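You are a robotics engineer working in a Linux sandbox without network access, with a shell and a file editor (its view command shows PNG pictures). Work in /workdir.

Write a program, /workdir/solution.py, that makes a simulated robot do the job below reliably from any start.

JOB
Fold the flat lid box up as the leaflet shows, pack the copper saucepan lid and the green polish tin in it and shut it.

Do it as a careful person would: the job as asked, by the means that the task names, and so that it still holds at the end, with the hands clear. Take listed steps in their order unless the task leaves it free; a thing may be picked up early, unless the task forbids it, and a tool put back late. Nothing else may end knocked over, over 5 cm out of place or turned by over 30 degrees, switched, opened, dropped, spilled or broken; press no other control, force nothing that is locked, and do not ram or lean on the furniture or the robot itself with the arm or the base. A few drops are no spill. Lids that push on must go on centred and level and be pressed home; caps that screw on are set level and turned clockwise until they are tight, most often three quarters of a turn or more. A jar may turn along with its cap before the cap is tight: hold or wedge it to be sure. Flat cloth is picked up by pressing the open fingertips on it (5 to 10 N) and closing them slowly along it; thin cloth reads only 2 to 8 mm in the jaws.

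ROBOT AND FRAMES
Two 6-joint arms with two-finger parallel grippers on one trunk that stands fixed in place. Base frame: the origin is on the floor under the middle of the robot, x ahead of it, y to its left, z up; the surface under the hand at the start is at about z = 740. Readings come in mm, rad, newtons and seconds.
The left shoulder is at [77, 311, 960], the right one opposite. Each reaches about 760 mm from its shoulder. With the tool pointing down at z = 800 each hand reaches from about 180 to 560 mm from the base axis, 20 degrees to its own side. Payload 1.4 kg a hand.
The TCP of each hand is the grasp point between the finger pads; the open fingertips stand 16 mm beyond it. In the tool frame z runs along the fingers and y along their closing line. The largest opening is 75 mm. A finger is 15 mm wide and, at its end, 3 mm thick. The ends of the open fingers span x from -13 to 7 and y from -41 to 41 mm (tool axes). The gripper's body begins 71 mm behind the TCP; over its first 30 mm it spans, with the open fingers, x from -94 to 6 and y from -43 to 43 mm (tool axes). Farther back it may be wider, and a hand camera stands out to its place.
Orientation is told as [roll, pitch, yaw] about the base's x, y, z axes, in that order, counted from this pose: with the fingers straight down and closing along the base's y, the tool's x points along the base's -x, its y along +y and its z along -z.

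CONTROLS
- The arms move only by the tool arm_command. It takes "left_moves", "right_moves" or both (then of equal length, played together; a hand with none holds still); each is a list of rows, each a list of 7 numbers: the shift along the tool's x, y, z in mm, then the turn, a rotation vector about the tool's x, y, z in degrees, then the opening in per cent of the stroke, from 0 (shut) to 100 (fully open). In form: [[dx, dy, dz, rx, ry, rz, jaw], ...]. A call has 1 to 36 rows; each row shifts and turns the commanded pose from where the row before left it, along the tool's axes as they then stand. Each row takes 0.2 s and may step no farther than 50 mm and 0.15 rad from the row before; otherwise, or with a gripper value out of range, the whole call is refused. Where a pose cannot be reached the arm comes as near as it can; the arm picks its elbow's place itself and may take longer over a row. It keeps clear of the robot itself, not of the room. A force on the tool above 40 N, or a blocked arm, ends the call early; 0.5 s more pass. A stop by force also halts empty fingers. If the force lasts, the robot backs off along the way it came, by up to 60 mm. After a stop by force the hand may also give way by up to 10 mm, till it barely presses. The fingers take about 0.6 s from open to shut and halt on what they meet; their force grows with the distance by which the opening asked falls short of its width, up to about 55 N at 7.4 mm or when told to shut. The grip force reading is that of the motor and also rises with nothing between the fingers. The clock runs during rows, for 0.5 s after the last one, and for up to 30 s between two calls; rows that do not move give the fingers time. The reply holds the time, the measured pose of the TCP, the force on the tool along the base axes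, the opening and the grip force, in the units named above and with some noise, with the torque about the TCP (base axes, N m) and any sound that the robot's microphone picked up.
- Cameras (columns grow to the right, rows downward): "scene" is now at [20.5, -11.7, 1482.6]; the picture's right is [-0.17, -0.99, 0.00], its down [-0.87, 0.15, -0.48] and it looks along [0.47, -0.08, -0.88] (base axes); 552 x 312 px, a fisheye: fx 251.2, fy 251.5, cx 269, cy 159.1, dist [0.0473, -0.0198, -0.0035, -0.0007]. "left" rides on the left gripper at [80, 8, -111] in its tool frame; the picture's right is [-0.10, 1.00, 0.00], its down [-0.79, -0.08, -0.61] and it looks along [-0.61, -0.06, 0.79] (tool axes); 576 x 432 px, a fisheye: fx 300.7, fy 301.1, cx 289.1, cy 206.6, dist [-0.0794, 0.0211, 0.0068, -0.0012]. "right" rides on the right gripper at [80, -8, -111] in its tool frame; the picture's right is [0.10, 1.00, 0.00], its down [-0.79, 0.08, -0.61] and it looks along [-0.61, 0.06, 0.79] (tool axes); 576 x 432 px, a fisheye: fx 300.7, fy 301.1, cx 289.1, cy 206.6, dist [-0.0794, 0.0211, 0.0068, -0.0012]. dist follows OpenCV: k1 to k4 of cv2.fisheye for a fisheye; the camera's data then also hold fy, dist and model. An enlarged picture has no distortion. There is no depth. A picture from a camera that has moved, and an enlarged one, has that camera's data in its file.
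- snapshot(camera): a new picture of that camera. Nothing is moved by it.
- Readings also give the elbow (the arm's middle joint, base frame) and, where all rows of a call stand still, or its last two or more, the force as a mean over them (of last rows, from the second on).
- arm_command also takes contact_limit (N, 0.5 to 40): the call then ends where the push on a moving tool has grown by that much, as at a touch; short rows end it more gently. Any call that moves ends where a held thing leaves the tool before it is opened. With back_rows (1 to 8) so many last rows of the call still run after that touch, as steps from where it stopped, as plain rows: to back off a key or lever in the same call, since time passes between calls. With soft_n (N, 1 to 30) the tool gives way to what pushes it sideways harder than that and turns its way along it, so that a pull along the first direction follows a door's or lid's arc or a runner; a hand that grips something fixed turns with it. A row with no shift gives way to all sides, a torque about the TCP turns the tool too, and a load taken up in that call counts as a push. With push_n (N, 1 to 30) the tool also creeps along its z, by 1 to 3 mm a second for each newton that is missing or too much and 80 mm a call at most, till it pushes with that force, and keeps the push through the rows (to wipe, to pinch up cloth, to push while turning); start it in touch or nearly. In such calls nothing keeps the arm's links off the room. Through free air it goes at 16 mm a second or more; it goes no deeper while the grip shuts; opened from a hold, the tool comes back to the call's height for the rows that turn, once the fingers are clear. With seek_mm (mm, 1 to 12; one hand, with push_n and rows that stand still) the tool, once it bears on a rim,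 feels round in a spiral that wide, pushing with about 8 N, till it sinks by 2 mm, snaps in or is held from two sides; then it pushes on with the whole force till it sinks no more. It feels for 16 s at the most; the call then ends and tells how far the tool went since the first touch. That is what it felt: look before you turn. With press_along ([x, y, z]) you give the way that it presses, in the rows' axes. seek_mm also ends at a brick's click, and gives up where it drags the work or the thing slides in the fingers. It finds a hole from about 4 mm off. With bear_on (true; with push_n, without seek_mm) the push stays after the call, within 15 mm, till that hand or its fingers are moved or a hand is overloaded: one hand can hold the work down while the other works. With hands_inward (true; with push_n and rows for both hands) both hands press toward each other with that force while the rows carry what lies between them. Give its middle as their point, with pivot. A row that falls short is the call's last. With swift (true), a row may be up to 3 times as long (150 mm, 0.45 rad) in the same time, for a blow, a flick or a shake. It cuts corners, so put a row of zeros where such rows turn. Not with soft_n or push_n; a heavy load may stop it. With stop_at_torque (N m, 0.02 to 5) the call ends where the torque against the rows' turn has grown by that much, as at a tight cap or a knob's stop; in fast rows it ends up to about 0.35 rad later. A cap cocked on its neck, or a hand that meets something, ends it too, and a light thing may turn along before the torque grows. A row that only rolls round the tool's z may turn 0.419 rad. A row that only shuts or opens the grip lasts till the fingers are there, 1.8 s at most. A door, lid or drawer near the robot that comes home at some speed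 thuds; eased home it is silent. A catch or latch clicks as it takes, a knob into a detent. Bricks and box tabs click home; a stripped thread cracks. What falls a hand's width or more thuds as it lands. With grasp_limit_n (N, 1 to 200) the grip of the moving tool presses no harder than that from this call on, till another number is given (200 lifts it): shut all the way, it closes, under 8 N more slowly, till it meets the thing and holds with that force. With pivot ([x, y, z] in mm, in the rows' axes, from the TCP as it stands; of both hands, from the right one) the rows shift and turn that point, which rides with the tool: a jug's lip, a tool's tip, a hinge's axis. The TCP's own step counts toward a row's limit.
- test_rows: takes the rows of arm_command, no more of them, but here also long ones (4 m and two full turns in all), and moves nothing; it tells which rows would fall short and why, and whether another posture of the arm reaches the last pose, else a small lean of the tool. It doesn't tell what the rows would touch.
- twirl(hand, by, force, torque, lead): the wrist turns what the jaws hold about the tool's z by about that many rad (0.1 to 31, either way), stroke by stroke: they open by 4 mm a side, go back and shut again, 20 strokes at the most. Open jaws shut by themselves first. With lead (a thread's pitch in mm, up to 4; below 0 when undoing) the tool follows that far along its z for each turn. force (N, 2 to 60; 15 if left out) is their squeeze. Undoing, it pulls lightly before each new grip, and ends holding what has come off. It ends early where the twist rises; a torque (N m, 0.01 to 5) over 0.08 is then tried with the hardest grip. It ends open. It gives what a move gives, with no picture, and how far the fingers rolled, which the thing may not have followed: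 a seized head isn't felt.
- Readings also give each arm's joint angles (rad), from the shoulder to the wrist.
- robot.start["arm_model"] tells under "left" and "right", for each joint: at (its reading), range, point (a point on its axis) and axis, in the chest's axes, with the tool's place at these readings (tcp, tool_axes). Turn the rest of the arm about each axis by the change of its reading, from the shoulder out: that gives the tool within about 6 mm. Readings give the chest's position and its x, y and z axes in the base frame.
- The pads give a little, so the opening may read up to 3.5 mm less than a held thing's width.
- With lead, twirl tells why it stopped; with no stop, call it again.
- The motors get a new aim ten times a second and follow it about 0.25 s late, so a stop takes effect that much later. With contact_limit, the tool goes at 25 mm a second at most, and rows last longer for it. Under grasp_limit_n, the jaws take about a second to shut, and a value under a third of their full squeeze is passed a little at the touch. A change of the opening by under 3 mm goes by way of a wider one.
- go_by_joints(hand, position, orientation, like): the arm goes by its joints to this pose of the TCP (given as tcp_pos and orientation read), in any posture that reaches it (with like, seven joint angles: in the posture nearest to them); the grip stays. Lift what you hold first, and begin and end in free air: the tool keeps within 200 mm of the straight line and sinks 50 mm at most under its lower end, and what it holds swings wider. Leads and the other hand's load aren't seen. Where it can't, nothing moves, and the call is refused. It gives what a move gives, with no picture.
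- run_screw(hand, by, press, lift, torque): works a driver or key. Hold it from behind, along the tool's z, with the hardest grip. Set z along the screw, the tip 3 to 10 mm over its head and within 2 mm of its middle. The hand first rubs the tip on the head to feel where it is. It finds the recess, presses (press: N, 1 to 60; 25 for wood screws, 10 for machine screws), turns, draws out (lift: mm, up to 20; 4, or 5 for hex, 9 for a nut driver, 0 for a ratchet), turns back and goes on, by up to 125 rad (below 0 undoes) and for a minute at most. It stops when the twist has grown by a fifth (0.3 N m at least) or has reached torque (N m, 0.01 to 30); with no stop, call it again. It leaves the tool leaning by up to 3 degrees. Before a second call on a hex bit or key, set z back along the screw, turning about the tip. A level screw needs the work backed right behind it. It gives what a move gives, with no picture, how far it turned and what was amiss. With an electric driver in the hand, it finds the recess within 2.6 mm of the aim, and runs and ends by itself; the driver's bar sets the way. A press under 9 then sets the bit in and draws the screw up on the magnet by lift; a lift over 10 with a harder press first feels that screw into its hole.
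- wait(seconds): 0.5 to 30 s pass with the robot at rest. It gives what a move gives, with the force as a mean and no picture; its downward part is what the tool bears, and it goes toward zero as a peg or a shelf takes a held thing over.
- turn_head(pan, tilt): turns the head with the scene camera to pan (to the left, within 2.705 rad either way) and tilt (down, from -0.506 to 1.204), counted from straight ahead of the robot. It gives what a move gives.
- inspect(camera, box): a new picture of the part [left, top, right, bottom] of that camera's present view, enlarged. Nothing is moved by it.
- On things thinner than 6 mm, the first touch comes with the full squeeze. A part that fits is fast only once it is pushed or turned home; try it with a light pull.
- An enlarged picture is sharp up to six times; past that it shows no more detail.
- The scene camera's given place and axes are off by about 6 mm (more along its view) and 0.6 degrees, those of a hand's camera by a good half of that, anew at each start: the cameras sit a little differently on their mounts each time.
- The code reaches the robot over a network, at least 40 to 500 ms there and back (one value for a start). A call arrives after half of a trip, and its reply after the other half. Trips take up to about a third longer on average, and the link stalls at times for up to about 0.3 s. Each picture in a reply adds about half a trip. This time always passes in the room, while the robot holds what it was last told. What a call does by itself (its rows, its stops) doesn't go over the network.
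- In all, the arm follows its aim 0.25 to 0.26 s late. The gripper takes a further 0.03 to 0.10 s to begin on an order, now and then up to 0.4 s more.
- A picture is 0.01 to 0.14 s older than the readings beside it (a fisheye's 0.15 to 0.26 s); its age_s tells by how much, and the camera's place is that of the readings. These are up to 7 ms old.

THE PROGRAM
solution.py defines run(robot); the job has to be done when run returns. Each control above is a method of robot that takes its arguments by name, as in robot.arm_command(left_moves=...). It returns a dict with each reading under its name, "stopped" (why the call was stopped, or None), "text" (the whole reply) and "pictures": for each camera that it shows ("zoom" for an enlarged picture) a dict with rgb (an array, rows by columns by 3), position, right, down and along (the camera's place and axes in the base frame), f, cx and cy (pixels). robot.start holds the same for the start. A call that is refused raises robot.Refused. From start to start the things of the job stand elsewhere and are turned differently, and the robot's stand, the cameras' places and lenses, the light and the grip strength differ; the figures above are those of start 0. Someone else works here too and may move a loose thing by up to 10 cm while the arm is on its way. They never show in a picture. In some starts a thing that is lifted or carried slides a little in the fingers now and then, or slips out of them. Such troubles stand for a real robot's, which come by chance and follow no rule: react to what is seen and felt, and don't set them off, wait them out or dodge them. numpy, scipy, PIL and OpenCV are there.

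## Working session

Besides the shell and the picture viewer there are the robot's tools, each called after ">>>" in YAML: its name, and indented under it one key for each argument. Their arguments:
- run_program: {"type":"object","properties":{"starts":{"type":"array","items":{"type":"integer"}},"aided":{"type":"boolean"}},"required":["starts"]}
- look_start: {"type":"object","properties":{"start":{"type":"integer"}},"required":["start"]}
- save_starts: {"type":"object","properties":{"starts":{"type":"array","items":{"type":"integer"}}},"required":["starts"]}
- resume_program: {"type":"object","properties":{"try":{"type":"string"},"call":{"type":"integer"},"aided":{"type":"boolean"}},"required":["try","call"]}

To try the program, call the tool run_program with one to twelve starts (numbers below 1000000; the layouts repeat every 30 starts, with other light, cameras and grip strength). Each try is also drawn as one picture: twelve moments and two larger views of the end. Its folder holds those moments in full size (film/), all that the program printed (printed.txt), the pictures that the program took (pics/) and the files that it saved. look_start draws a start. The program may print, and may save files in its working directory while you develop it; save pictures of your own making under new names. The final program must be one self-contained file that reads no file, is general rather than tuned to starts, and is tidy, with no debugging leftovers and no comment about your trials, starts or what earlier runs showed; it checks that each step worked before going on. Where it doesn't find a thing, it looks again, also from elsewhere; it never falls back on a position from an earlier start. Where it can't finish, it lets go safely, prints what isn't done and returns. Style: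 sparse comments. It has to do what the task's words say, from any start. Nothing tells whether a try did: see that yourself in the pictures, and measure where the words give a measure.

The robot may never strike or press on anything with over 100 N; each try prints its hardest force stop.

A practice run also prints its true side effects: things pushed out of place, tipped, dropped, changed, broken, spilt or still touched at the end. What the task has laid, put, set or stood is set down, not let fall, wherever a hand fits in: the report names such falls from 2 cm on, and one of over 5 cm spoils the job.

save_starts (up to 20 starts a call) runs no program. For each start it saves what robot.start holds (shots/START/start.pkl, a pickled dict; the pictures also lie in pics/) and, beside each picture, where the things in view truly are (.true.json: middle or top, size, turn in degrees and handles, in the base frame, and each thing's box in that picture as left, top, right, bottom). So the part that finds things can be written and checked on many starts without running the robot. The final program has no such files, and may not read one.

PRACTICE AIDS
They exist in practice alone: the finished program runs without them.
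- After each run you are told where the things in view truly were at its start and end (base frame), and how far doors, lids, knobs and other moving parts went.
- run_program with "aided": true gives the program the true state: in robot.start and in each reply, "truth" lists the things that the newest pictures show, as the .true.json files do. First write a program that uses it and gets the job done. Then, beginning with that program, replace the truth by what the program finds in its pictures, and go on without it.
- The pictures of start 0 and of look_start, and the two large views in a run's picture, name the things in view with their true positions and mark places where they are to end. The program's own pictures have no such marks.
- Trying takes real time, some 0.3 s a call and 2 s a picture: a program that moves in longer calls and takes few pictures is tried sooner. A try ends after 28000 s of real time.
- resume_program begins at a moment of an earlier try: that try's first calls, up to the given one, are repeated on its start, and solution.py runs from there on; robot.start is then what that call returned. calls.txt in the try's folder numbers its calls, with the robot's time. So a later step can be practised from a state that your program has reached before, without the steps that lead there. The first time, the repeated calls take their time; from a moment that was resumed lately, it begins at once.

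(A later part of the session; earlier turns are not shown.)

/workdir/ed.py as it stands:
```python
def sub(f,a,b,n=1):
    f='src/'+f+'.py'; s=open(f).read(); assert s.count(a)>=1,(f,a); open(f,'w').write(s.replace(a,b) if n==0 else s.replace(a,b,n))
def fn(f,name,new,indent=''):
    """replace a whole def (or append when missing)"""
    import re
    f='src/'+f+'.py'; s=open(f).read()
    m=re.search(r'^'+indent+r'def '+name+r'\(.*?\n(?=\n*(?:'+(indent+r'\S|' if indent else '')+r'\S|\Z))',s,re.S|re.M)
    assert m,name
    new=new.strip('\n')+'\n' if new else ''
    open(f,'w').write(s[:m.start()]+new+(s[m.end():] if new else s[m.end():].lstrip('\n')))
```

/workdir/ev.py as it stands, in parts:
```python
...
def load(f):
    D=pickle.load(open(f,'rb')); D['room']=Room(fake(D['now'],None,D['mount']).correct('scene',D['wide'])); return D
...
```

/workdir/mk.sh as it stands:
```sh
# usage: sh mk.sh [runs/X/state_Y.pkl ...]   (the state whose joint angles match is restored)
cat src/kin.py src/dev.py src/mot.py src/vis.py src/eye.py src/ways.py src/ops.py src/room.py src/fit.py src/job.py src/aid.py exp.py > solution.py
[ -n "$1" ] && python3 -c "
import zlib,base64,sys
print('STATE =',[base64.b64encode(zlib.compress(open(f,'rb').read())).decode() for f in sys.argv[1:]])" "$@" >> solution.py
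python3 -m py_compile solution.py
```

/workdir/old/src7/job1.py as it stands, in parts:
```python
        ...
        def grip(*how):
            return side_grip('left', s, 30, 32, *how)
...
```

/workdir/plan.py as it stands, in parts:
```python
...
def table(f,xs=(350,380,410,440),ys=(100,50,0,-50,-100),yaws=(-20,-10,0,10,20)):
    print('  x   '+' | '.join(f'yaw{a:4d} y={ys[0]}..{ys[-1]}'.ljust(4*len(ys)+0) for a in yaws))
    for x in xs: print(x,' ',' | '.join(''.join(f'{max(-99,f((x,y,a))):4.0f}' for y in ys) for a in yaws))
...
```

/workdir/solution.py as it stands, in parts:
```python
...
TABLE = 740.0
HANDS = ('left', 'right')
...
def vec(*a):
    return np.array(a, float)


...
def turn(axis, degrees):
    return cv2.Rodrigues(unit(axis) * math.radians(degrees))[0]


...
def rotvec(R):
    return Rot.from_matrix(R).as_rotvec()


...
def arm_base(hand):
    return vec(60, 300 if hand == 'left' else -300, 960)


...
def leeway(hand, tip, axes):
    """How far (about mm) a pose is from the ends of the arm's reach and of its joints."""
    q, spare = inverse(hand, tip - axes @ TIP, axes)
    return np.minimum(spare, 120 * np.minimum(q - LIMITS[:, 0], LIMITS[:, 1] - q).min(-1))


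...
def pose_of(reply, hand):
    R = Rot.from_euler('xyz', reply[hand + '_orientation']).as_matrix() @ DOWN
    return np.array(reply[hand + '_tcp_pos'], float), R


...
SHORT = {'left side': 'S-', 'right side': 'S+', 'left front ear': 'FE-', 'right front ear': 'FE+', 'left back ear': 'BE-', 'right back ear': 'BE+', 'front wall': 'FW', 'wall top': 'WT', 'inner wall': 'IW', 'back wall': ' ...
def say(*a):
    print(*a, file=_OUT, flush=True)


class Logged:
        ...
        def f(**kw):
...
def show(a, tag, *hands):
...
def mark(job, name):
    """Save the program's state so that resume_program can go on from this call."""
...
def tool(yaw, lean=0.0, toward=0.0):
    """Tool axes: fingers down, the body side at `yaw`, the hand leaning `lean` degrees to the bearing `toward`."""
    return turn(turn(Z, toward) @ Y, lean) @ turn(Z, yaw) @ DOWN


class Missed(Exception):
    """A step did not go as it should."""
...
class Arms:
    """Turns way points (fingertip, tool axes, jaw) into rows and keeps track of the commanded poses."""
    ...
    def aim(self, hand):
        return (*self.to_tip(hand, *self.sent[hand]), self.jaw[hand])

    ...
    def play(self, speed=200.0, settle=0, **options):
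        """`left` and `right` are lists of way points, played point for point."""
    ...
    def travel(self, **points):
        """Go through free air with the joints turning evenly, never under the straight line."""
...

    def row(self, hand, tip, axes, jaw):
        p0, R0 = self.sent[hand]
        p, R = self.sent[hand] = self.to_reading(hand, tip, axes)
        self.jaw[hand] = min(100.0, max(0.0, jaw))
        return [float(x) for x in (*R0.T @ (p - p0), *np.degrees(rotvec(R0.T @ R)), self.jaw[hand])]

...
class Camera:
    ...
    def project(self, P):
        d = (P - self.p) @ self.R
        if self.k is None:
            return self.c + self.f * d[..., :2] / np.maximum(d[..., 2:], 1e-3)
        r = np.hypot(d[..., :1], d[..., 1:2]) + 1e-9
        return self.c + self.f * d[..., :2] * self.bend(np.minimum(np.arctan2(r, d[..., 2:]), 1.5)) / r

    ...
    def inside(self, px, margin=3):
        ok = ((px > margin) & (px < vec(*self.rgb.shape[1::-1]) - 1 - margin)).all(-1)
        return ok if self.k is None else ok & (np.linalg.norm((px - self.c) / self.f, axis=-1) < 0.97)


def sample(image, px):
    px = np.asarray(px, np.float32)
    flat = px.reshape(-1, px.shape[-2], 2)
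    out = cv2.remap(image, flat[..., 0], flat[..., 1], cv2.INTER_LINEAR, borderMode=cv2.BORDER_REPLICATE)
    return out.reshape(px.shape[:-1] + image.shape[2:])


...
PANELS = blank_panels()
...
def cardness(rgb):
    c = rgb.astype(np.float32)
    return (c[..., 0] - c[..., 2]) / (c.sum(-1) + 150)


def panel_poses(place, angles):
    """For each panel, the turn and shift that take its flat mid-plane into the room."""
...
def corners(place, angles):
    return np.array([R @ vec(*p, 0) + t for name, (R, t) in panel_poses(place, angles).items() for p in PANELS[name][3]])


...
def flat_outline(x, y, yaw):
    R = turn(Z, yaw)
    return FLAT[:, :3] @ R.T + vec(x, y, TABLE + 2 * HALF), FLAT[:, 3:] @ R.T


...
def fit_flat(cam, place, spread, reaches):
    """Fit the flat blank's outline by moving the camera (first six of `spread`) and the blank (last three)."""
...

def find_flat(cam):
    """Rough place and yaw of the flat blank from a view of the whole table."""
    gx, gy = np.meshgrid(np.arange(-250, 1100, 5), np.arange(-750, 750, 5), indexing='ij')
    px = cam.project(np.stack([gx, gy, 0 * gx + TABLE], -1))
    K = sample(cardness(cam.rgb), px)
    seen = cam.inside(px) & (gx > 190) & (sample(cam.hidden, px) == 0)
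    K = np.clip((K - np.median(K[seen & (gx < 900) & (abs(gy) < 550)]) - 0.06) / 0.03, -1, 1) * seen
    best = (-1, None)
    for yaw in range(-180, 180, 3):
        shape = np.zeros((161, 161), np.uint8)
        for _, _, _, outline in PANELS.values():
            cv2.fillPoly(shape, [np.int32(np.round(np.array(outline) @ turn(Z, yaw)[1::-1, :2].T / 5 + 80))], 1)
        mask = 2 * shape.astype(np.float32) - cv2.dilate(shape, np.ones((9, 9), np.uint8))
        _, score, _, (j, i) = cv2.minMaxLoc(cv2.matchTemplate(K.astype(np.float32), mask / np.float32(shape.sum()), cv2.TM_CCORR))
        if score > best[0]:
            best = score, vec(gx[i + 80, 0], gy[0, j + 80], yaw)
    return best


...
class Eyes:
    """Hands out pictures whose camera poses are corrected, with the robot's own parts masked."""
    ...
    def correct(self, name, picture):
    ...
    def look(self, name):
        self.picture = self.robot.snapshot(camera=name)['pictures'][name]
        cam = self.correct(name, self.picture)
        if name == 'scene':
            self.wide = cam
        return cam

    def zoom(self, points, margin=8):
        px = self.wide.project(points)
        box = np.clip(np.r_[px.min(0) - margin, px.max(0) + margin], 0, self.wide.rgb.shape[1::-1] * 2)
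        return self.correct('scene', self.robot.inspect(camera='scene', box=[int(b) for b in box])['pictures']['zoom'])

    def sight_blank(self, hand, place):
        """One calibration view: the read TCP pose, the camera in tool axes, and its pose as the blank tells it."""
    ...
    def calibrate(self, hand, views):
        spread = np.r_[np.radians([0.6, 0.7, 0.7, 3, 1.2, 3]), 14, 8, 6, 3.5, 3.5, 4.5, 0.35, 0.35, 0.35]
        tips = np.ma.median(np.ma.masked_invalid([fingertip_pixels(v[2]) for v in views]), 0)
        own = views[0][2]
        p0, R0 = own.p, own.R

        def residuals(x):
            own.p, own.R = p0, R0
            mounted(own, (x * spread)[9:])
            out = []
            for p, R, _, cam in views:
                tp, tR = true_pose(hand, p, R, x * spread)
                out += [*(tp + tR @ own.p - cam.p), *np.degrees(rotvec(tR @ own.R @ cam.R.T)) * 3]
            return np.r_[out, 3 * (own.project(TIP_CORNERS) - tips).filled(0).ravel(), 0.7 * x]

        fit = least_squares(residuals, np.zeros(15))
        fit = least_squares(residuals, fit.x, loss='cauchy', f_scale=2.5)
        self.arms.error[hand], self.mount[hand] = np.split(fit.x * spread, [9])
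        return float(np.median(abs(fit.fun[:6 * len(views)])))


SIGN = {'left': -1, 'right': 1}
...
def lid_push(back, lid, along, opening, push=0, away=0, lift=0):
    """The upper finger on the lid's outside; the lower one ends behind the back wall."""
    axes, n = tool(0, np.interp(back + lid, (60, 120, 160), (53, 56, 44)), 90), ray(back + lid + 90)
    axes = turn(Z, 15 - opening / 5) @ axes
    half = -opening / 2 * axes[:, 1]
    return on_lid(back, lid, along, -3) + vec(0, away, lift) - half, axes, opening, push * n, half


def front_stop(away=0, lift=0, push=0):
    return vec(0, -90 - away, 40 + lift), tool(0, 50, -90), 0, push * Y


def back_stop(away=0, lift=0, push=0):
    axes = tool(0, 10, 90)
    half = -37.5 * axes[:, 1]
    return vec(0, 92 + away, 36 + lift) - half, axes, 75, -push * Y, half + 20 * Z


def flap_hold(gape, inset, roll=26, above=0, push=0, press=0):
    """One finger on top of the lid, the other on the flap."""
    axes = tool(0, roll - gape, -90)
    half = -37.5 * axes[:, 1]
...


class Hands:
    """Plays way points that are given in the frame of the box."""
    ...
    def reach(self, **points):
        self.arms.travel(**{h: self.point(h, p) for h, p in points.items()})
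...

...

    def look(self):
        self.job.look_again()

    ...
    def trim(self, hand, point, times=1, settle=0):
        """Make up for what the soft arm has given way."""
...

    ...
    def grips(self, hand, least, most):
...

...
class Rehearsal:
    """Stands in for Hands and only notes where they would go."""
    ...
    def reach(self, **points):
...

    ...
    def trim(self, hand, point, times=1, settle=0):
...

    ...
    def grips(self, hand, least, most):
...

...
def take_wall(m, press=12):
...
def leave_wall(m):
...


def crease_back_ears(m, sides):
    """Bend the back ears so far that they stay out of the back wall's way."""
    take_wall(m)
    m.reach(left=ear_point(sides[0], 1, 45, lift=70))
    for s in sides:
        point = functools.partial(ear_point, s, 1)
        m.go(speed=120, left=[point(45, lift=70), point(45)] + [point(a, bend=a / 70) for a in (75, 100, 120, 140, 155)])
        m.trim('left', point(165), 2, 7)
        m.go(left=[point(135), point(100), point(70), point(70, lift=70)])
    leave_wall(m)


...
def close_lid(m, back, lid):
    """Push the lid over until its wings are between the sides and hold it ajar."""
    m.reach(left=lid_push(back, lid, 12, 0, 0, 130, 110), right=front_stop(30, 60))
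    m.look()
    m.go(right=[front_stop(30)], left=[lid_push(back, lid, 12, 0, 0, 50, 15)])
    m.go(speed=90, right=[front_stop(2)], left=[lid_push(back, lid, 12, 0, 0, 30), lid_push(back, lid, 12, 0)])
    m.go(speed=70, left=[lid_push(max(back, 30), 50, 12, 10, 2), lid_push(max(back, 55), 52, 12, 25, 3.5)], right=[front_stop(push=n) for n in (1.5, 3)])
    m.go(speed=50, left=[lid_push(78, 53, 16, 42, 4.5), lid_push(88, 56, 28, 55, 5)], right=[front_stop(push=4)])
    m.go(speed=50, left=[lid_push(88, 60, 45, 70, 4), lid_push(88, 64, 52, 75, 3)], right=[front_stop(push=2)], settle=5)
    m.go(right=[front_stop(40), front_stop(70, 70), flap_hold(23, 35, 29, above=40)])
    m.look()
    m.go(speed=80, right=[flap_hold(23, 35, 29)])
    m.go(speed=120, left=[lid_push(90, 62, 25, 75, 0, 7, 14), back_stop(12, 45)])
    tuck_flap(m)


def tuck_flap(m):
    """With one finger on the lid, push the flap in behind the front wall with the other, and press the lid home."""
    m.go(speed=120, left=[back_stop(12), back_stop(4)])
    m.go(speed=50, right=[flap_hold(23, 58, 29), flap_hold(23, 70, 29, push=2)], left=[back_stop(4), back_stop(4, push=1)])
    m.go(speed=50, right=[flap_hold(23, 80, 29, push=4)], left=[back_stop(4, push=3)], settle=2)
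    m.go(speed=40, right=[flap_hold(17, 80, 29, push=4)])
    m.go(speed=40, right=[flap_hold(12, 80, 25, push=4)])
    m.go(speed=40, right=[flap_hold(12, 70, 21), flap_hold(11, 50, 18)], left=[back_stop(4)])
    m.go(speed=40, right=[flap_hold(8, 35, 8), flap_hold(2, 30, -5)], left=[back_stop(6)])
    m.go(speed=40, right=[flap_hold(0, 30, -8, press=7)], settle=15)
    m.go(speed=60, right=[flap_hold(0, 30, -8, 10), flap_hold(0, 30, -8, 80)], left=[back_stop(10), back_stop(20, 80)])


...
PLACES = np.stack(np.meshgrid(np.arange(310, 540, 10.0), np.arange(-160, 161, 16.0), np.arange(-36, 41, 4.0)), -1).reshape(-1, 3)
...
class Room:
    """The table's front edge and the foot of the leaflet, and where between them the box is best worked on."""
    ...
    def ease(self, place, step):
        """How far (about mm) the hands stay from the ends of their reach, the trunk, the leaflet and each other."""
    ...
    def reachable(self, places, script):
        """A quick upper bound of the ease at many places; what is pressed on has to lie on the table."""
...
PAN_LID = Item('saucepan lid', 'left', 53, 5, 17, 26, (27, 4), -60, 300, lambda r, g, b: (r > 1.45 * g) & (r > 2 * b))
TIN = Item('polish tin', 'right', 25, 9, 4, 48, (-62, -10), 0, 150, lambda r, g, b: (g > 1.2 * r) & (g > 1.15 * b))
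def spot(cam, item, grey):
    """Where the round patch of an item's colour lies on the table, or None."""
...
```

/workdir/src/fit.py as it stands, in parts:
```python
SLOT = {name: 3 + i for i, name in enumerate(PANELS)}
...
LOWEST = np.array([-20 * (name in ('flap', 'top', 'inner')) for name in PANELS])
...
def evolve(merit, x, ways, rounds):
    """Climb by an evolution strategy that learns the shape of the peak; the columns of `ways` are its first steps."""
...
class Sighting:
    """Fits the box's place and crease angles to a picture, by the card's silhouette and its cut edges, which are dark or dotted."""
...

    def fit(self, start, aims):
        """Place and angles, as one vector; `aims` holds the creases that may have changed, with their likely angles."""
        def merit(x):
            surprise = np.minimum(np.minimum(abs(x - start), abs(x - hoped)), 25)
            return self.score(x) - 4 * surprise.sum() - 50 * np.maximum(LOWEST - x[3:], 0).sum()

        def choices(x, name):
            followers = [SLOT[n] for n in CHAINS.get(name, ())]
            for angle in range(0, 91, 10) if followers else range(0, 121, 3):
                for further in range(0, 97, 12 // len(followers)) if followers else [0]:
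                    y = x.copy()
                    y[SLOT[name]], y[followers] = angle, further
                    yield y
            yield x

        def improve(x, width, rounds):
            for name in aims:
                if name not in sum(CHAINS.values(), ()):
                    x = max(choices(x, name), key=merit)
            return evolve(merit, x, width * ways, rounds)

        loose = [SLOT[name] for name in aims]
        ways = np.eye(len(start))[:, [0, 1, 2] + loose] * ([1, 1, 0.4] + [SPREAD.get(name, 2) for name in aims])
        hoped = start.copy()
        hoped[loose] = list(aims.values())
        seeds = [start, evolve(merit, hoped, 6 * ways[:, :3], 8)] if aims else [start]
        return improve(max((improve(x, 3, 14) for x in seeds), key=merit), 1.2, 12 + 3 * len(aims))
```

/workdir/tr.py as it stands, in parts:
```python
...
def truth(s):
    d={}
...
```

```bash
cd /workdir && mkdir -p old/src10 && cp src/*.py old/src10/ && python3 - <<'E'
from ed import *
fn('eye','find_flat','''def find_box(cam, place, angles, turns):
    """Rough place and yaw of the box, folded to these angles, from a view of the whole table."""
    gx, gy = np.meshgrid(np.arange(-250, 1100, 5), np.arange(-750, 750, 5), indexing='ij')
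    px = cam.project(np.stack([gx, gy, 0 * gx + TABLE], -1))
    K = sample(cardness(cam.rgb), px)
    seen = cam.inside(px) & (gx > 190) & (sample(cam.hidden, px) == 0)
    K = np.clip((K - np.median(K[seen & (gx < 900) & (abs(gy) < 550)]) - 0.06) / 0.03, -1, 1) * seen
    best = (-np.inf, None)
    for yaw in place[2] + turns:
        shape = np.zeros((161, 161), np.uint8)
        for name, (R, t) in panel_poses(vec(*place[:2], yaw), angles).items():
            rays = np.array(PANELS[name][3]) @ R[:, :2].T + t - cam.p
            shadow = (cam.p + rays * (TABLE - cam.p[2]) / rays[:, 2:])[:, :2] - place[:2]
            cv2.fillPoly(shape, [np.int32(np.round(shadow[:, ::-1] / 5 + 80))], 1)
        mask = 2 * shape.astype(np.float32) - cv2.dilate(shape, np.ones((9, 9), np.uint8))
        _, score, _, (j, i) = cv2.minMaxLoc(cv2.matchTemplate(K.astype(np.float32), mask / np.float32(shape.sum()), cv2.TM_CCORR))
        if score > best[0]:
            best = score, vec(gx[i + 80, 0], gy[0, j + 80], yaw)
    return best
''')
sub('fit','''    def fit(self, start, aims):
        """Place and angles, as one vector; `aims` holds the creases that may have changed, with their likely angles."""''','''    def fit(self, start, aims, thorough):
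        """Place and angles, as one vector; `aims` holds the creases that may have changed, with their likely angles."""''')
sub('fit',"""        seeds = [start, evolve(merit, hoped, 6 * ways[:, :3], 8)] if aims else [start]
""","""        if not thorough:
            return evolve(merit, evolve(merit, start, 3 * ways[:, :3], 8), ways, 12 + len(aims))
        seeds = start, evolve(merit, hoped, 6 * ways[:, :3], 8)
""")
sub('ops','''    m.go(right=[front_stop(40), front_stop(70, 70), flap_hold(23, 35, 29, above=40)])
    m.look()
    m.go(speed=80, right=[flap_hold(23, 35, 29)])
    m.go(speed=120, left=[lid_push(90, 62, 25, 75, 0, 7, 14), back_stop(12, 45)])
    tuck_flap(m)
''','''    m.go(right=[front_stop(40), front_stop(70, 70), flap_hold(23, 35, 29, above=40)])
    m.look(back=85, lid=69)
    m.go(speed=80, right=[flap_hold(23, 35, 29)])
    m.go(speed=120, left=[lid_push(90, 62, 25, 75, 0, 7, 14), back_stop(12, 45)])
    tuck_flap(m)


def close_ajar_lid(m, gape):
    m.reach(left=back_stop(20, 80), right=flap_hold(gape, 35, 29, above=40) if gape > 12 else flap_hold(gape, 35, 8, above=40))
    m.look()
    if gape > 12:
        m.go(speed=80, right=[flap_hold(gape, 35, 29), flap_hold(23, 35, 29)], left=[back_stop(12, 45)])
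        tuck_flap(m)
    else:
        m.go(speed=120, left=[back_stop(12, 45), back_stop(12), back_stop(6)])
        press_lid_home(m)
''')
sub('ops','''    m.go(speed=40, right=[flap_hold(8, 35, 8), flap_hold(2, 30, -5)]''','''    press_lid_home(m)


def press_lid_home(m):
    m.go(speed=40, right=[flap_hold(8, 35, 8), flap_hold(2, 30, -5)]''')
sub('ops',", push the flap in behind the front wall with the other, and press the lid home.",", push the flap in behind the front wall with the other.")
sub('ops','''    def look(self):
        self.job.look_again()''','''    def look(self, **aims):
        self.job.look_again(aims, 40 if aims else 15)''')
sub('ops','''    def look(self):
        pass''','''    def look(self, **aims):
        pass''')
fn('ops','crease_back_ears','''def crease_back_ears(m, angles):
    """Bend the back ears so far that they stay out of the back wall's way."""
    take_wall(m)
    for s, angle in angles.items():
        point, first = functools.partial(ear_point, s, 1), min(angle - 28, 45)
        m.reach(left=point(first, lift=70))
        m.go(speed=120, left=[point(first)] + [point(a, bend=a / 70) for a in (25, 50, 75, 100, 120, 140, 155) if a > first + 10])
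        m.trim('left', point(165), 2, 7)
        m.go(left=[point(135), point(100), point(70), point(70, lift=70)])
    leave_wall(m)
''')
sub('mot','''    def row(self, hand''','''    def catch_up(self):
        """In free air, take the read pose for the commanded one where stops have set them apart."""
        for h in HANDS:
            p, R = pose_of(self.now, h)
            if np.linalg.norm(p - self.sent[h][0]) > 8 or np.linalg.norm(rotvec(R.T @ self.sent[h][1])) > 0.06:
                say('catch up', h, p - self.sent[h][0], np.degrees(rotvec(R.T @ self.sent[h][1])))
                self.sent[h] = p, R

    def row(self, hand''')
E
cat > src/job.py <<'E'


class Unfinished(Exception):
    """The job cannot be taken any further."""


Step = collections.namedtuple('Step', 'name tries action aims')
SIDES = {1: '+', -1: '-'}


def both(panel, angle):
    return {panel + tag: angle for tag in SIDES.values()}


WALL = {'front': 90, 'top': 90, 'inner': 90, **both('side', 90), **both('front ear', 90)}


class Job:
    def __init__(self, robot):
        self.robot = robot
        self.arms = Arms(robot)
        self.eyes = Eyes(robot, self.arms)
        self.angles = dict.fromkeys(PANELS, 0.0)
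        self.place = self.room = self.load = None
        self.pressed = False
        self.tries = collections.Counter()

    def park(self):
        self.arms.travel(**{h: (vec(250, -530 * SIGN[h], 950), tool(-30 * SIGN[h]), 100) for h in HANDS})
        self.arms.catch_up()

    def back_off(self):
        """Put back a held item, let go of the box and draw both hands back along their fingers."""
        if self.load:
            item, tip, axes = self.load
            with contextlib.suppress(Missed):
                Hands(self).grips(item.hand, item.width - 12, item.width + 8)
                here, turned = self.arms.tip(item.hand)
                top = max(here[2], tip[2] + self.clearance(item))
                self.arms.play(speed=100, **{item.hand: [(vec(*here[:2], top), turned, 0)]})
                self.arms.travel(**{item.hand: (vec(*tip[:2], top), axes, 0)})
                self.set_down(item, tip, axes)
            self.load = None
        for away, up in ((0, 0), (45, 0), (15, 50)):
            ways = {}
            for h in HANDS:
                tip, axes = self.arms.tip(h)
                if abs(tip[1]) < 480 or tip[2] < TABLE + 150:
                    ways[h] = [(tip - away * axes[:, 2] + up * Z, axes, min(100, self.arms.now[h + '_opening'] / 0.75 + 55 * (away == 0)))]
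            if ways:
                with contextlib.suppress(Stopped):
                    self.arms.play(speed=80, settle=2, grasp_limit_n=200, **ways)

    def clear_away(self):
        for _ in range(3):
            self.back_off()
            with contextlib.suppress(Stopped):
                return self.park()
        raise Unfinished('the hands cannot get clear')

    def survey(self):
        """Find the flat blank, and with it how the head camera truly sits."""
        self.park()
        for pan, tilt in ((0.1, 1.1), (-0.25, 1.1), (0.45, 1.1), (0.1, 0.9)):
            self.robot.turn_head(pan=pan, tilt=tilt)
            score, place = find_box(self.eyes.look('scene'), vec(420, 0, 0), {}, np.arange(-180, 180, 3))
            x, support = fit_flat(self.eyes.zoom(flat_outline(*place)[0]), place, vec(5, 5, 8, 0.5, 0.5, 0.5, 50, 50, 20), (20, 12, 6, 3, 3))
            say('blank', round(score, 2), place + x[6:], support, x[:6])
            if score > 0.5 and support > 100:
                self.eyes.mount['scene'], self.place = x[:6], place + x[6:]
                self.room = Room(self.eyes.correct('scene', self.eyes.picture))
                return
        raise Unfinished('the flat box is nowhere to be seen')

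    def calibrate(self, hand):
        s, views = SIGN[hand], []
        middle = vec(np.clip(self.place[0], 350, 420), np.clip(self.place[1], -40, 20) + (90 if hand == 'left' else 0), TABLE)
        for x, y, z, yaw, lean, toward in ((-20, -70, 90, -45, 10, -130), (0, -40, 100, 0, 40, -90), (30, 0, 100, 35, 25, -140),
                                           (0, -50, 100, 90, 25, -150), (-30, -70, 90, 80, 5, -90), (-20, -30, 110, 10, 5, -130)):
            point = middle + vec(x, s * y, z), tool(s * yaw, lean, s * toward), 100
            self.arms.travel(**{hand: point})
            views.append(self.eyes.sight_blank(hand, self.place))
        self.park()
        self.look_again({}, 3)
        views = [v for v in views if v]
        if len(views) < 3:
            raise Missed(f'the {hand} camera does not make out the blank')
        self.eyes.calibrate(hand, views)
        say(hand, len(views), np.degrees(self.arms.error[hand][:6]), self.arms.error[hand][6:], self.eyes.mount[hand])

    def observe(self, aims, thorough=True):
        """Fit the box's place and angles anew; where it is not as expected, search the table and doubt every crease."""
        place, angles, fits = self.place, self.angles, []
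        loose = {name: a for name, a in angles.items() if abs(a) > 3 and not (name in WALL and self.wall_stands())} | aims
        if 'lid' in loose:
            loose = {'back': angles['back'], 'flap': angles['flap']} | loose
        for attempt in range(4):
            if attempt:
                place = find_box(self.eyes.look('scene'), self.place, angles | (aims if attempt % 2 else {}), np.arange(-60, 61, 3))[1]
            if attempt == 2:
                loose = {name: a for name, a in angles.items() if name != 'base'} | aims
            view = Sighting(self.eyes.zoom(np.vstack([corners(place, angles), corners(place, angles | aims)]), 14), self.room)
            x = view.fit(np.r_[place, list(angles.values())], loose, thorough or attempt)
            fits.append((view.misfit(x) + 600 * (np.linalg.norm(x[:2] - place[:2]) > 30), x))
            if fits[-1][0] < 500:
                break
        misfit, x = min(fits, key=lambda fit: fit[0])
        say('  seen', compare(self, x), [round(f[0]) for f in fits])
        if misfit > 3000:
            raise Missed('the box cannot be made out')
        self.place, self.angles = x[:3], dict(zip(PANELS, x[3:]))
        if self.wall_stands():
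            self.angles |= WALL

    def look_again(self, aims, allowed):
        before = self.place
        self.observe(aims, bool(aims))
        if np.linalg.norm((self.place - before) * vec(1, 1, 2.5)) > allowed:
            raise Missed('the box has moved')

    def find(self, item):
        for lookout in (None, (330, 330), (400, 520), (330, 100), (520, 300)):
            if lookout:
                self.arms.travel(**{item.hand: (vec(lookout[0], -SIGN[item.hand] * lookout[1], 1010), tool(0, 15, 180), 100)})
            for camera in ('scene', item.hand):
                found = spot(self.eyes.look(camera), item, self.room.grey)
                if found is not None:
                    return found
        raise Missed(f'the {item.name} is nowhere to be seen')

    def in_box_frame(self, xy, place):
        return (xy - place[:2]) @ turn(Z, place[2])[:2, :2]

    def pick(self, item, xy):
        """Grip an item from as upright as the reach allows; tells the way point of the grip."""
        hand, arms = item.hand, self.arms
        for _ in range(4):
            tip = vec(*xy, TABLE + item.grip)
            bearing = math.degrees(math.atan2(*(tip - arm_base(hand))[1::-1]))
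            leans = [tool(bearing, lean, bearing + 180) for lean in (0, 10, 20, 30, 38, 44, 49)]
            axes = next((R for R in leans if min(leeway(hand, tip - d * R[:, 2], R) for d in (0, 70)) > 10), leans[-1])
            arms.travel(**{hand: (tip - 70 * axes[:, 2], axes, 100)})
            seen = spot(self.eyes.look(hand), item, self.room.grey)
            say(item.name, xy, seen, self.robot.truth.get(('green ' if item is TIN else 'copper ') + item.name, {}).get('centre'))
            if seen is None:
                raise Missed(f'the {item.name} is not under the hand')
            moved, xy = np.linalg.norm(seen - xy), seen
            if moved < 20:
                break
        tip = vec(*xy, TABLE + item.grip) + (3 * axes[:, 0] + 8 * axes[:, 2]) * vec(1, 1, 0)
        arms.play(speed=120, **{hand: [(tip - 22 * axes[:, 2], axes, 100)]})
        tip += np.clip(arms.aim(hand)[0] - arms.tip(hand)[0], -6, 6)
        arms.play(speed=50, settle=3, **{hand: [(tip, axes, 100), (tip, axes, 100), (tip, axes, 0)]})
        Hands(self).grips(hand, item.width - 8, item.width + 5)
        self.load = item, tip, axes
        return tip, axes

    def set_down(self, item, tip, axes):
        free = (item.width + 20) / 0.75
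        self.arms.play(speed=100, **{item.hand: [(tip + lift * Z, axes, 0) for lift in (10, 4, 0)]})
        self.load = None
        self.arms.play(speed=100, **{item.hand: [(tip, axes, free), (tip, axes, free), (tip - 70 * axes[:, 2], axes, free)]})

    def set_aside(self, item, xy, goal):
        tip, axes = self.pick(item, xy)
        self.arms.play(speed=100, **{item.hand: [(tip + 10 * Z, axes, 0)]})
        self.set_down(item, vec(*goal, tip[2]), axes)

    def make_room(self, places):
        """Move the items out of the way of the box and the hands."""
        for item in (PAN_LID, TIN):
            def in_the_way(xy, margin=0):
                return any((abs(self.in_box_frame(xy, p) - vec(0, 52)) < vec(170, 312) + item.radius + margin).all() for p in places)
            xy = self.find(item)
            goal = vec(np.clip(xy[0], self.room.edge + 90, 500), xy[1])
            while in_the_way(goal, 60) and -480 < goal[1] < 600:
                goal[1] -= 10 * SIGN[item.hand]
            if in_the_way(xy) and np.linalg.norm(goal - xy) > 25:
                self.set_aside(item, xy, goal)
                self.park()

    def handles(self):
        """The ways in which the box can be moved as it now is."""
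        if self.wall_stands():
            return [shift_by_wall] * int(self.opening() < 110)
        return [functools.partial(shift_by_side, hand=h, s=s) for s, tag in SIDES.items() for h in HANDS if self.angles['side' + tag] > 55]

    def plan(self, script):
        """Where the box should stand for these way points, and the move that takes it there."""
        outline = corners(vec(0, 0, 0), self.angles)
        score, _, place = self.room.best(self.place[None], np.zeros(1), script, outline)
        move = None
        for handle in self.handles():
            steps = Rehearsal(functools.partial(handle, place=None)).script
            if self.room.reachable(self.place[None], steps)[0] < 0 or min(self.room.ease(self.place, step) for step in steps) < -3:
                continue
            costs = 6 + np.linalg.norm((PLACES - self.place) * vec(0.02, 0.02, 0.08), axis=1)
            found = self.room.best(PLACES, costs, script + steps, outline, score)
            if found:
                score, _, place = found
                move = functools.partial(handle, place=place)
        say('plan', self.place, '->', place, round(score), move and [v for k, v in move.keywords.items() if k != 'place'])
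        return score, place, move

    def stage(self, operation):
        script = Rehearsal(operation).script
        for _ in range(3):
            _, place, move = self.plan(script)
            if self.angles['lid'] < 25:
                self.make_room(np.linspace(self.place, place, 4)[1:])
            if move is None:
                return
            move(Hands(self))
            self.park()
            self.observe({})

    def carry_out(self, operation, **how):
        operation = functools.partial(operation, **how)
        self.stage(operation)
        operation(Hands(self))

    def under(self, panel, degrees):
        return {s: self.angles[panel + tag] for s, tag in SIDES.items() if self.angles[panel + tag] < degrees}

    def wall_stands(self):
        return self.angles['front'] > 78

    def opening(self):
        """How far the lid has come round from lying flat behind the box; at 180 degrees it is shut."""
        return self.angles['back'] + self.angles['lid']

    def fold_a_side(self, sides):
        """Choose the side, the hand and its posture: the more upright for prising and the more rolled for the stroke, the better."""
        choices = [dict(s=s, hand=h, flat=angle < 15, roll=roll, lean=lean, yaw=yaw)
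                   for roll, lean, yaw in ((12, 4, 90), (12, 0, -90), (12, 24, 90), (3, 24, 90)) for s, angle in sides.items() for h in HANDS[::-1]]
        scores = []
        for how in choices:
            scores.append(self.plan(Rehearsal(functools.partial(fold_side, **how)).script)[0])
            if scores[-1] > 6:
                break
        say(choices[np.argmax(scores)])
        self.carry_out(fold_side, **choices[np.argmax(scores)])

    def build_front(self):
        front, curl = self.angles['front'], self.angles['top'] + self.angles['inner']
        self.pressed = self.arms.clicked = False
        if front < 18:
            self.carry_out(raise_front, curl=curl)
        else:
            self.carry_out(roll_front, front=front, curl=curl)

    def lock_tabs(self):
        self.carry_out(lock_front, again=self.pressed)
        self.pressed = True

    def packed(self, item):
        xy = spot(self.eyes.zoom(corners(self.place, self.angles), 14), item, self.room.grey)
        return xy is not None and (abs(self.in_box_frame(xy, self.place) - vec(0, 2)) < vec(102, 82) - item.radius).all()

    def clearance(self, item):
        return max(72, corners(self.place, self.angles)[:, 2].max() - TABLE + 18) if item is PAN_LID else 72

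    def put_in(self, item):
        over = self.clearance(item)
        operation = functools.partial(pack, item=item, over=over)
        self.stage(operation)
        xy = self.find(item)
        if np.linalg.norm(xy - arm_base(item.hand)[:2]) > 455:
            self.set_aside(item, xy, vec(440, 440 if item is PAN_LID else -330))
            xy = self.find(item)
        tip, axes = self.pick(item, xy)
        self.arms.play(speed=150, **{item.hand: [(tip + (over + 3) * Z, axes, 0)]})
        Hands(self).grips(item.hand, item.width - 8, item.width + 5)
        operation(Hands(self))
        self.load = None

    def tray_step(self):
        def do(operation, **how):
            return functools.partial(self.carry_out, operation, **how)
        if not self.wall_stands():
            if sides := self.under('side', 48 if self.tries['front ears in'] else 62):
                return Step('sides up', 12, functools.partial(self.fold_a_side, sides), both('side', 77))
            for t, ear in ((-1, 'front ear'), (1, 'back ear')):
                if (sides := self.under(ear, 62)) and self.angles['front'] < 15:
                    return Step(ear + 's in', 5, do(fold_ears, t=t, sides=list(sides)), both(ear, 76))
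            return Step('front wall up and rolled over', 12, self.build_front, WALL)
        if not (self.pressed and self.arms.clicked):
            return Step('tabs into their slots', 8, self.lock_tabs, WALL)
        if (ears := self.under('back ear', 85 if self.tries['back ears square'] < 3 else 80)) and self.opening() < 25:
            return Step('back ears square', 6, do(crease_back_ears, angles=ears), both('back ear', 90))

    def lid_step(self):
        def do(operation, **how):
            return functools.partial(self.carry_out, operation, back=a['back'], lid=a['lid'], **how)
        a, tries, shut = self.angles, self.tries, {'back': 88, 'lid': 92, 'flap': 88}
        if self.opening() > 174:
            return None
        if self.opening() > 140:
            return Step('lid shut', 6, functools.partial(self.carry_out, close_ajar_lid, gape=180 - self.opening()), shut)
        if self.opening() < (45 if a['wing+'] > 30 else 59 if tries['back wall and lid up'] < 2 else 52) and a['flap'] < 30:
            return Step('back wall and lid up', 6, do(raise_lid), {'back': 16, 'lid': 45})
        for s, name in ((1, 'far wing in'), (-1, 'near wing in')):
            if (angle := a['wing' + SIDES[s]]) < (83 if tries[name] < 3 and a['flap'] < 30 else 76):
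                return Step(name, 6, do(fold_wing, s=s, angle=angle), {'wing' + SIDES[s]: 89})
        if a['flap'] < (72 if tries['flap in'] < 3 and not tries[f'{PAN_LID.name} packed'] else 66):
            return Step('flap in', 6, do(fold_flap, angle=a['flap']), {'back': 7, 'lid': 47, 'flap': 78})
        for item in (PAN_LID, TIN):
            if not tries['lid shut'] and not self.packed(item):
                return Step(f'{item.name} packed', 6, functools.partial(self.put_in, item), {})
        return Step('lid shut', 6, do(close_lid), shut)

    def next_step(self):
        """The first step that the last look at the box does not show done, or None."""
        if self.room is None:
            return Step('blank found', 3, self.survey, {})
        for hand in HANDS:
            if not self.arms.error[hand].any():
                return Step(f'{hand} hand calibrated', 4, functools.partial(self.calibrate, hand), {})
        return self.tray_step() or self.lid_step()

    def attempt(self, step):
        try:
            step.action()
            self.park()
        except Missed as why:
            say('MISSED', step.name, why)
            self.clear_away()
        for _ in range(3 * (self.room is not None)):
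            with contextlib.suppress(Missed):
                return self.observe(step.aims)
        if self.room is not None:
            raise Unfinished(f'the box cannot be made out after "{step.name}"')

    def work(self):
        while step := self.next_step():
            if self.tries[step.name] >= step.tries:
                raise Unfinished(f'"{step.name}" did not succeed')
            say('>>', step.name, self.tries[step.name])
            self.tries[step.name] += 1
            self.attempt(step)
            mark(self, '_'.join(step.name.split()[:2]) + str(self.tries[step.name] - 1))
E
cat > src/aid.py <<'E'


NAMES = {'side-': 'left side', 'side+': 'right side', 'front ear-': 'left front ear', 'front ear+': 'right front ear', 'back ear-': 'left back ear', 'back ear+': 'right back ear', 'front': 'front wall', 'top': 'wall top', 'inner': 'inner wall', 'back': 'back wall', 'lid': 'lid', 'wing-': 'left lid wing', 'wing+': 'right lid wing', 'flap': 'lid flap'}
_play = Arms.play


def _logged_play(self, *a, **k):
    _play(self, *a, **k)
    who = __import__('sys')._getframe(1)
    if who.f_back.f_code.co_name != 'park' and who.f_back.f_code.co_name != 'calibrate':
        while who.f_code.co_name in ('go', 'reach', 'travel', 'trim', 'press'): who = who.f_back
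        show(self, who.f_code.co_name, *[h for h in HANDS if h in k])


def compare(job, x):
    T = job.robot.truth; s = str(x[:3])
    if 'flat lid box' in T:
        true = vec(*T['flat lid box']['centre'][:2], T['flat lid box']['yaw'])
        if not hasattr(job, 'off'): job.off = x[:3] - true
        s += f" d{x[:3] - job.off - true}" + '?' * ('flat lid box' not in job.robot.fresh)
    for k, n in NAMES.items():
        t = T.get('flat lid box ' + n, {}).get('now'); v = x[SLOT[k]]
        if abs(v - job.angles[k]) > 2.5 and not (k in WALL and job.wall_stands() and x[SLOT['front']] > 78): s += f' {SHORT[n]}={v:.0f}' + (f'/{t:.0f}' if t is not None else '')
    return s


Arms.play = _logged_play
E
cat > exp.py <<'E'


def go(job, a, robot):
    job.work()
    say('DONE', {k: round(v) for k, v in job.angles.items()})
E
python3 - <<'E'
from ed import *
sub('eye',"""        return float(np.median(abs(fit.fun[:6 * len(views)])))
""","""        say('cal residual', round(float(np.median(abs(fit.fun[:6 * len(views)]))), 2))
""")
sub('job',"""'_'.join(step.name.split()[:2])""","""'_'.join(step.name.split()[:3])""")
E
sh mk.sh; python3 -m pyflakes solution.py 2>/dev/null | head; python3 --version
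```

```text
Python 3.13.15
```

```bash
cd /workdir && cat > t.py <<'E'
import os; src=open('solution.py').read(); os.chdir('/tmp'); exec(src); os.chdir('/workdir')
import time
say=print
D=pickle.load(open('data/057_start39.pkl','rb'))
class Rb:
    truth={}; fresh={}
    def wait(s,**k): return D['now']
    def turn_head(s,**k): pass
    def snapshot(s,**k): return {'pictures':{'scene':D['wide']}}
    def inspect(s,**k): return {'pictures':{'zoom':o['pic']}}
j=Job(Rb()); j.park=lambda:None; o=D['obs'][0]; j.survey()
for o in D['obs'][1:]:
    j.arms.now=o['now']; j.arms.error=o['err']; t=time.time()
    if abs(o['place0']-j.place).max()>8: j.place=o['place0']
    j.pressed=j.arms.clicked=True
    st=j.next_step(); j.observe(st.aims if o['mark'] else {}, bool(o['mark'])); 
    if o['mark']: print(o['mark'],st.name,round(time.time()-t,1))
print(j.next_step(), j.opening())
E
python3 t.py 2>&1 | grep -vE "\] \[[0-9]{1,2}\]$" | cut -c1-150
```

```text
blank 1.22 [506.4   9.4  27.9] 261 [-0.   1.1  6.9 -0.4  0.2 -0.1]
left_eye0 right hand calibrated 1.3
  seen [506.2   9.6  27.8] S-=5 [0]
right_eye0 sides up 1.6
  seen [513.4  14.4  29.7] S-=11 [73]
  seen [522.   13.9  31.3] S-=14 [0]
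sides0 sides up 1.6
  seen [535.5  14.4  34.7] S-=75 [0]
sides1 sides up 2.0
  seen [377.2 -47.7  -3.3] [549, 631, 11456, 11456]
  seen [376.8 -49.4  -3.6] S+=78 [0]
sides2 sides up 1.5
  seen [376.8 -49.7  -3.6] S+=74 FE-=76 FE+=76 [0]
front_ears0 front ears in 2.1
  seen [377.  -49.7  -3.6] BE-=73 BE+=76 [0]
back_ears0 back ears in 2.6
  seen [461.3 -42.   -1.4] FW=38 WT=7 IW=5 [0]
front_wall0 front wall up and rolled over 3.2
  seen [455.8 -81.1  -3.8] BE-=68 [35]
  seen [459.6 -77.1  -4.2] S-=88 S+=89 FE-=89 FE+=90 BE+=73 FW=90 WT=90 IW=90 [0]
inner_wall0 front wall up and rolled over 3.9
  seen [459.3 -77.7  -4.7] BE-=91 BE+=95 [0]
back_ears_again0 back ears square 1.8
  seen [415.7 -52.8  -5.8] BW=18 LID=44 [0]
lid0 back wall and lid up 2.8
  seen [403.5 -81.2  18.8] W+=89 FL=-7 [0]
wing+0 far wing in 2.7
  seen [ 473.1 -144.8   19.1] BW=16 W-=89 FL=-2 [0]
wing-0 near wing in 3.0
  seen [ 503.3 -130.7  -12.9] BW=5 FL=79 [0]
flap0 flap in 2.9
saucepan_lid0 polish tin packed 3.0
polish_tin0 lid shut 3.2
  seen [425.3  -3.4   8.2] BE-=76 BE+=90 BW=79 LID=130 FL=89 [3638, 2944, 1474, 1474]
Traceback (most recent call last):
  File "/workdir/t.py", line 16, in <module>
    st=j.next_step(); j.observe(st.aims if o['mark'] else {}, bool(o['mark']));
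                                ^^^^^^^
AttributeError: 'NoneType' object has no attribute 'aims'
```

```bash
cd /workdir && python3 - <<'E'
from ed import *
sub('fit',"""            return self.score(x) - 4 * surprise.sum() - 50 * np.maximum(LOWEST - x[3:], 0).sum()""","""            excess = np.maximum(LOWEST - x[3:], 0).sum() + max(x[SLOT['back']] + x[SLOT['lid']] - 183, 0)
            return self.score(x) - 4 * surprise.sum() - 50 * excess * (1 + excess / 5)""")
E
sh mk.sh
```

```text
(no output)
```

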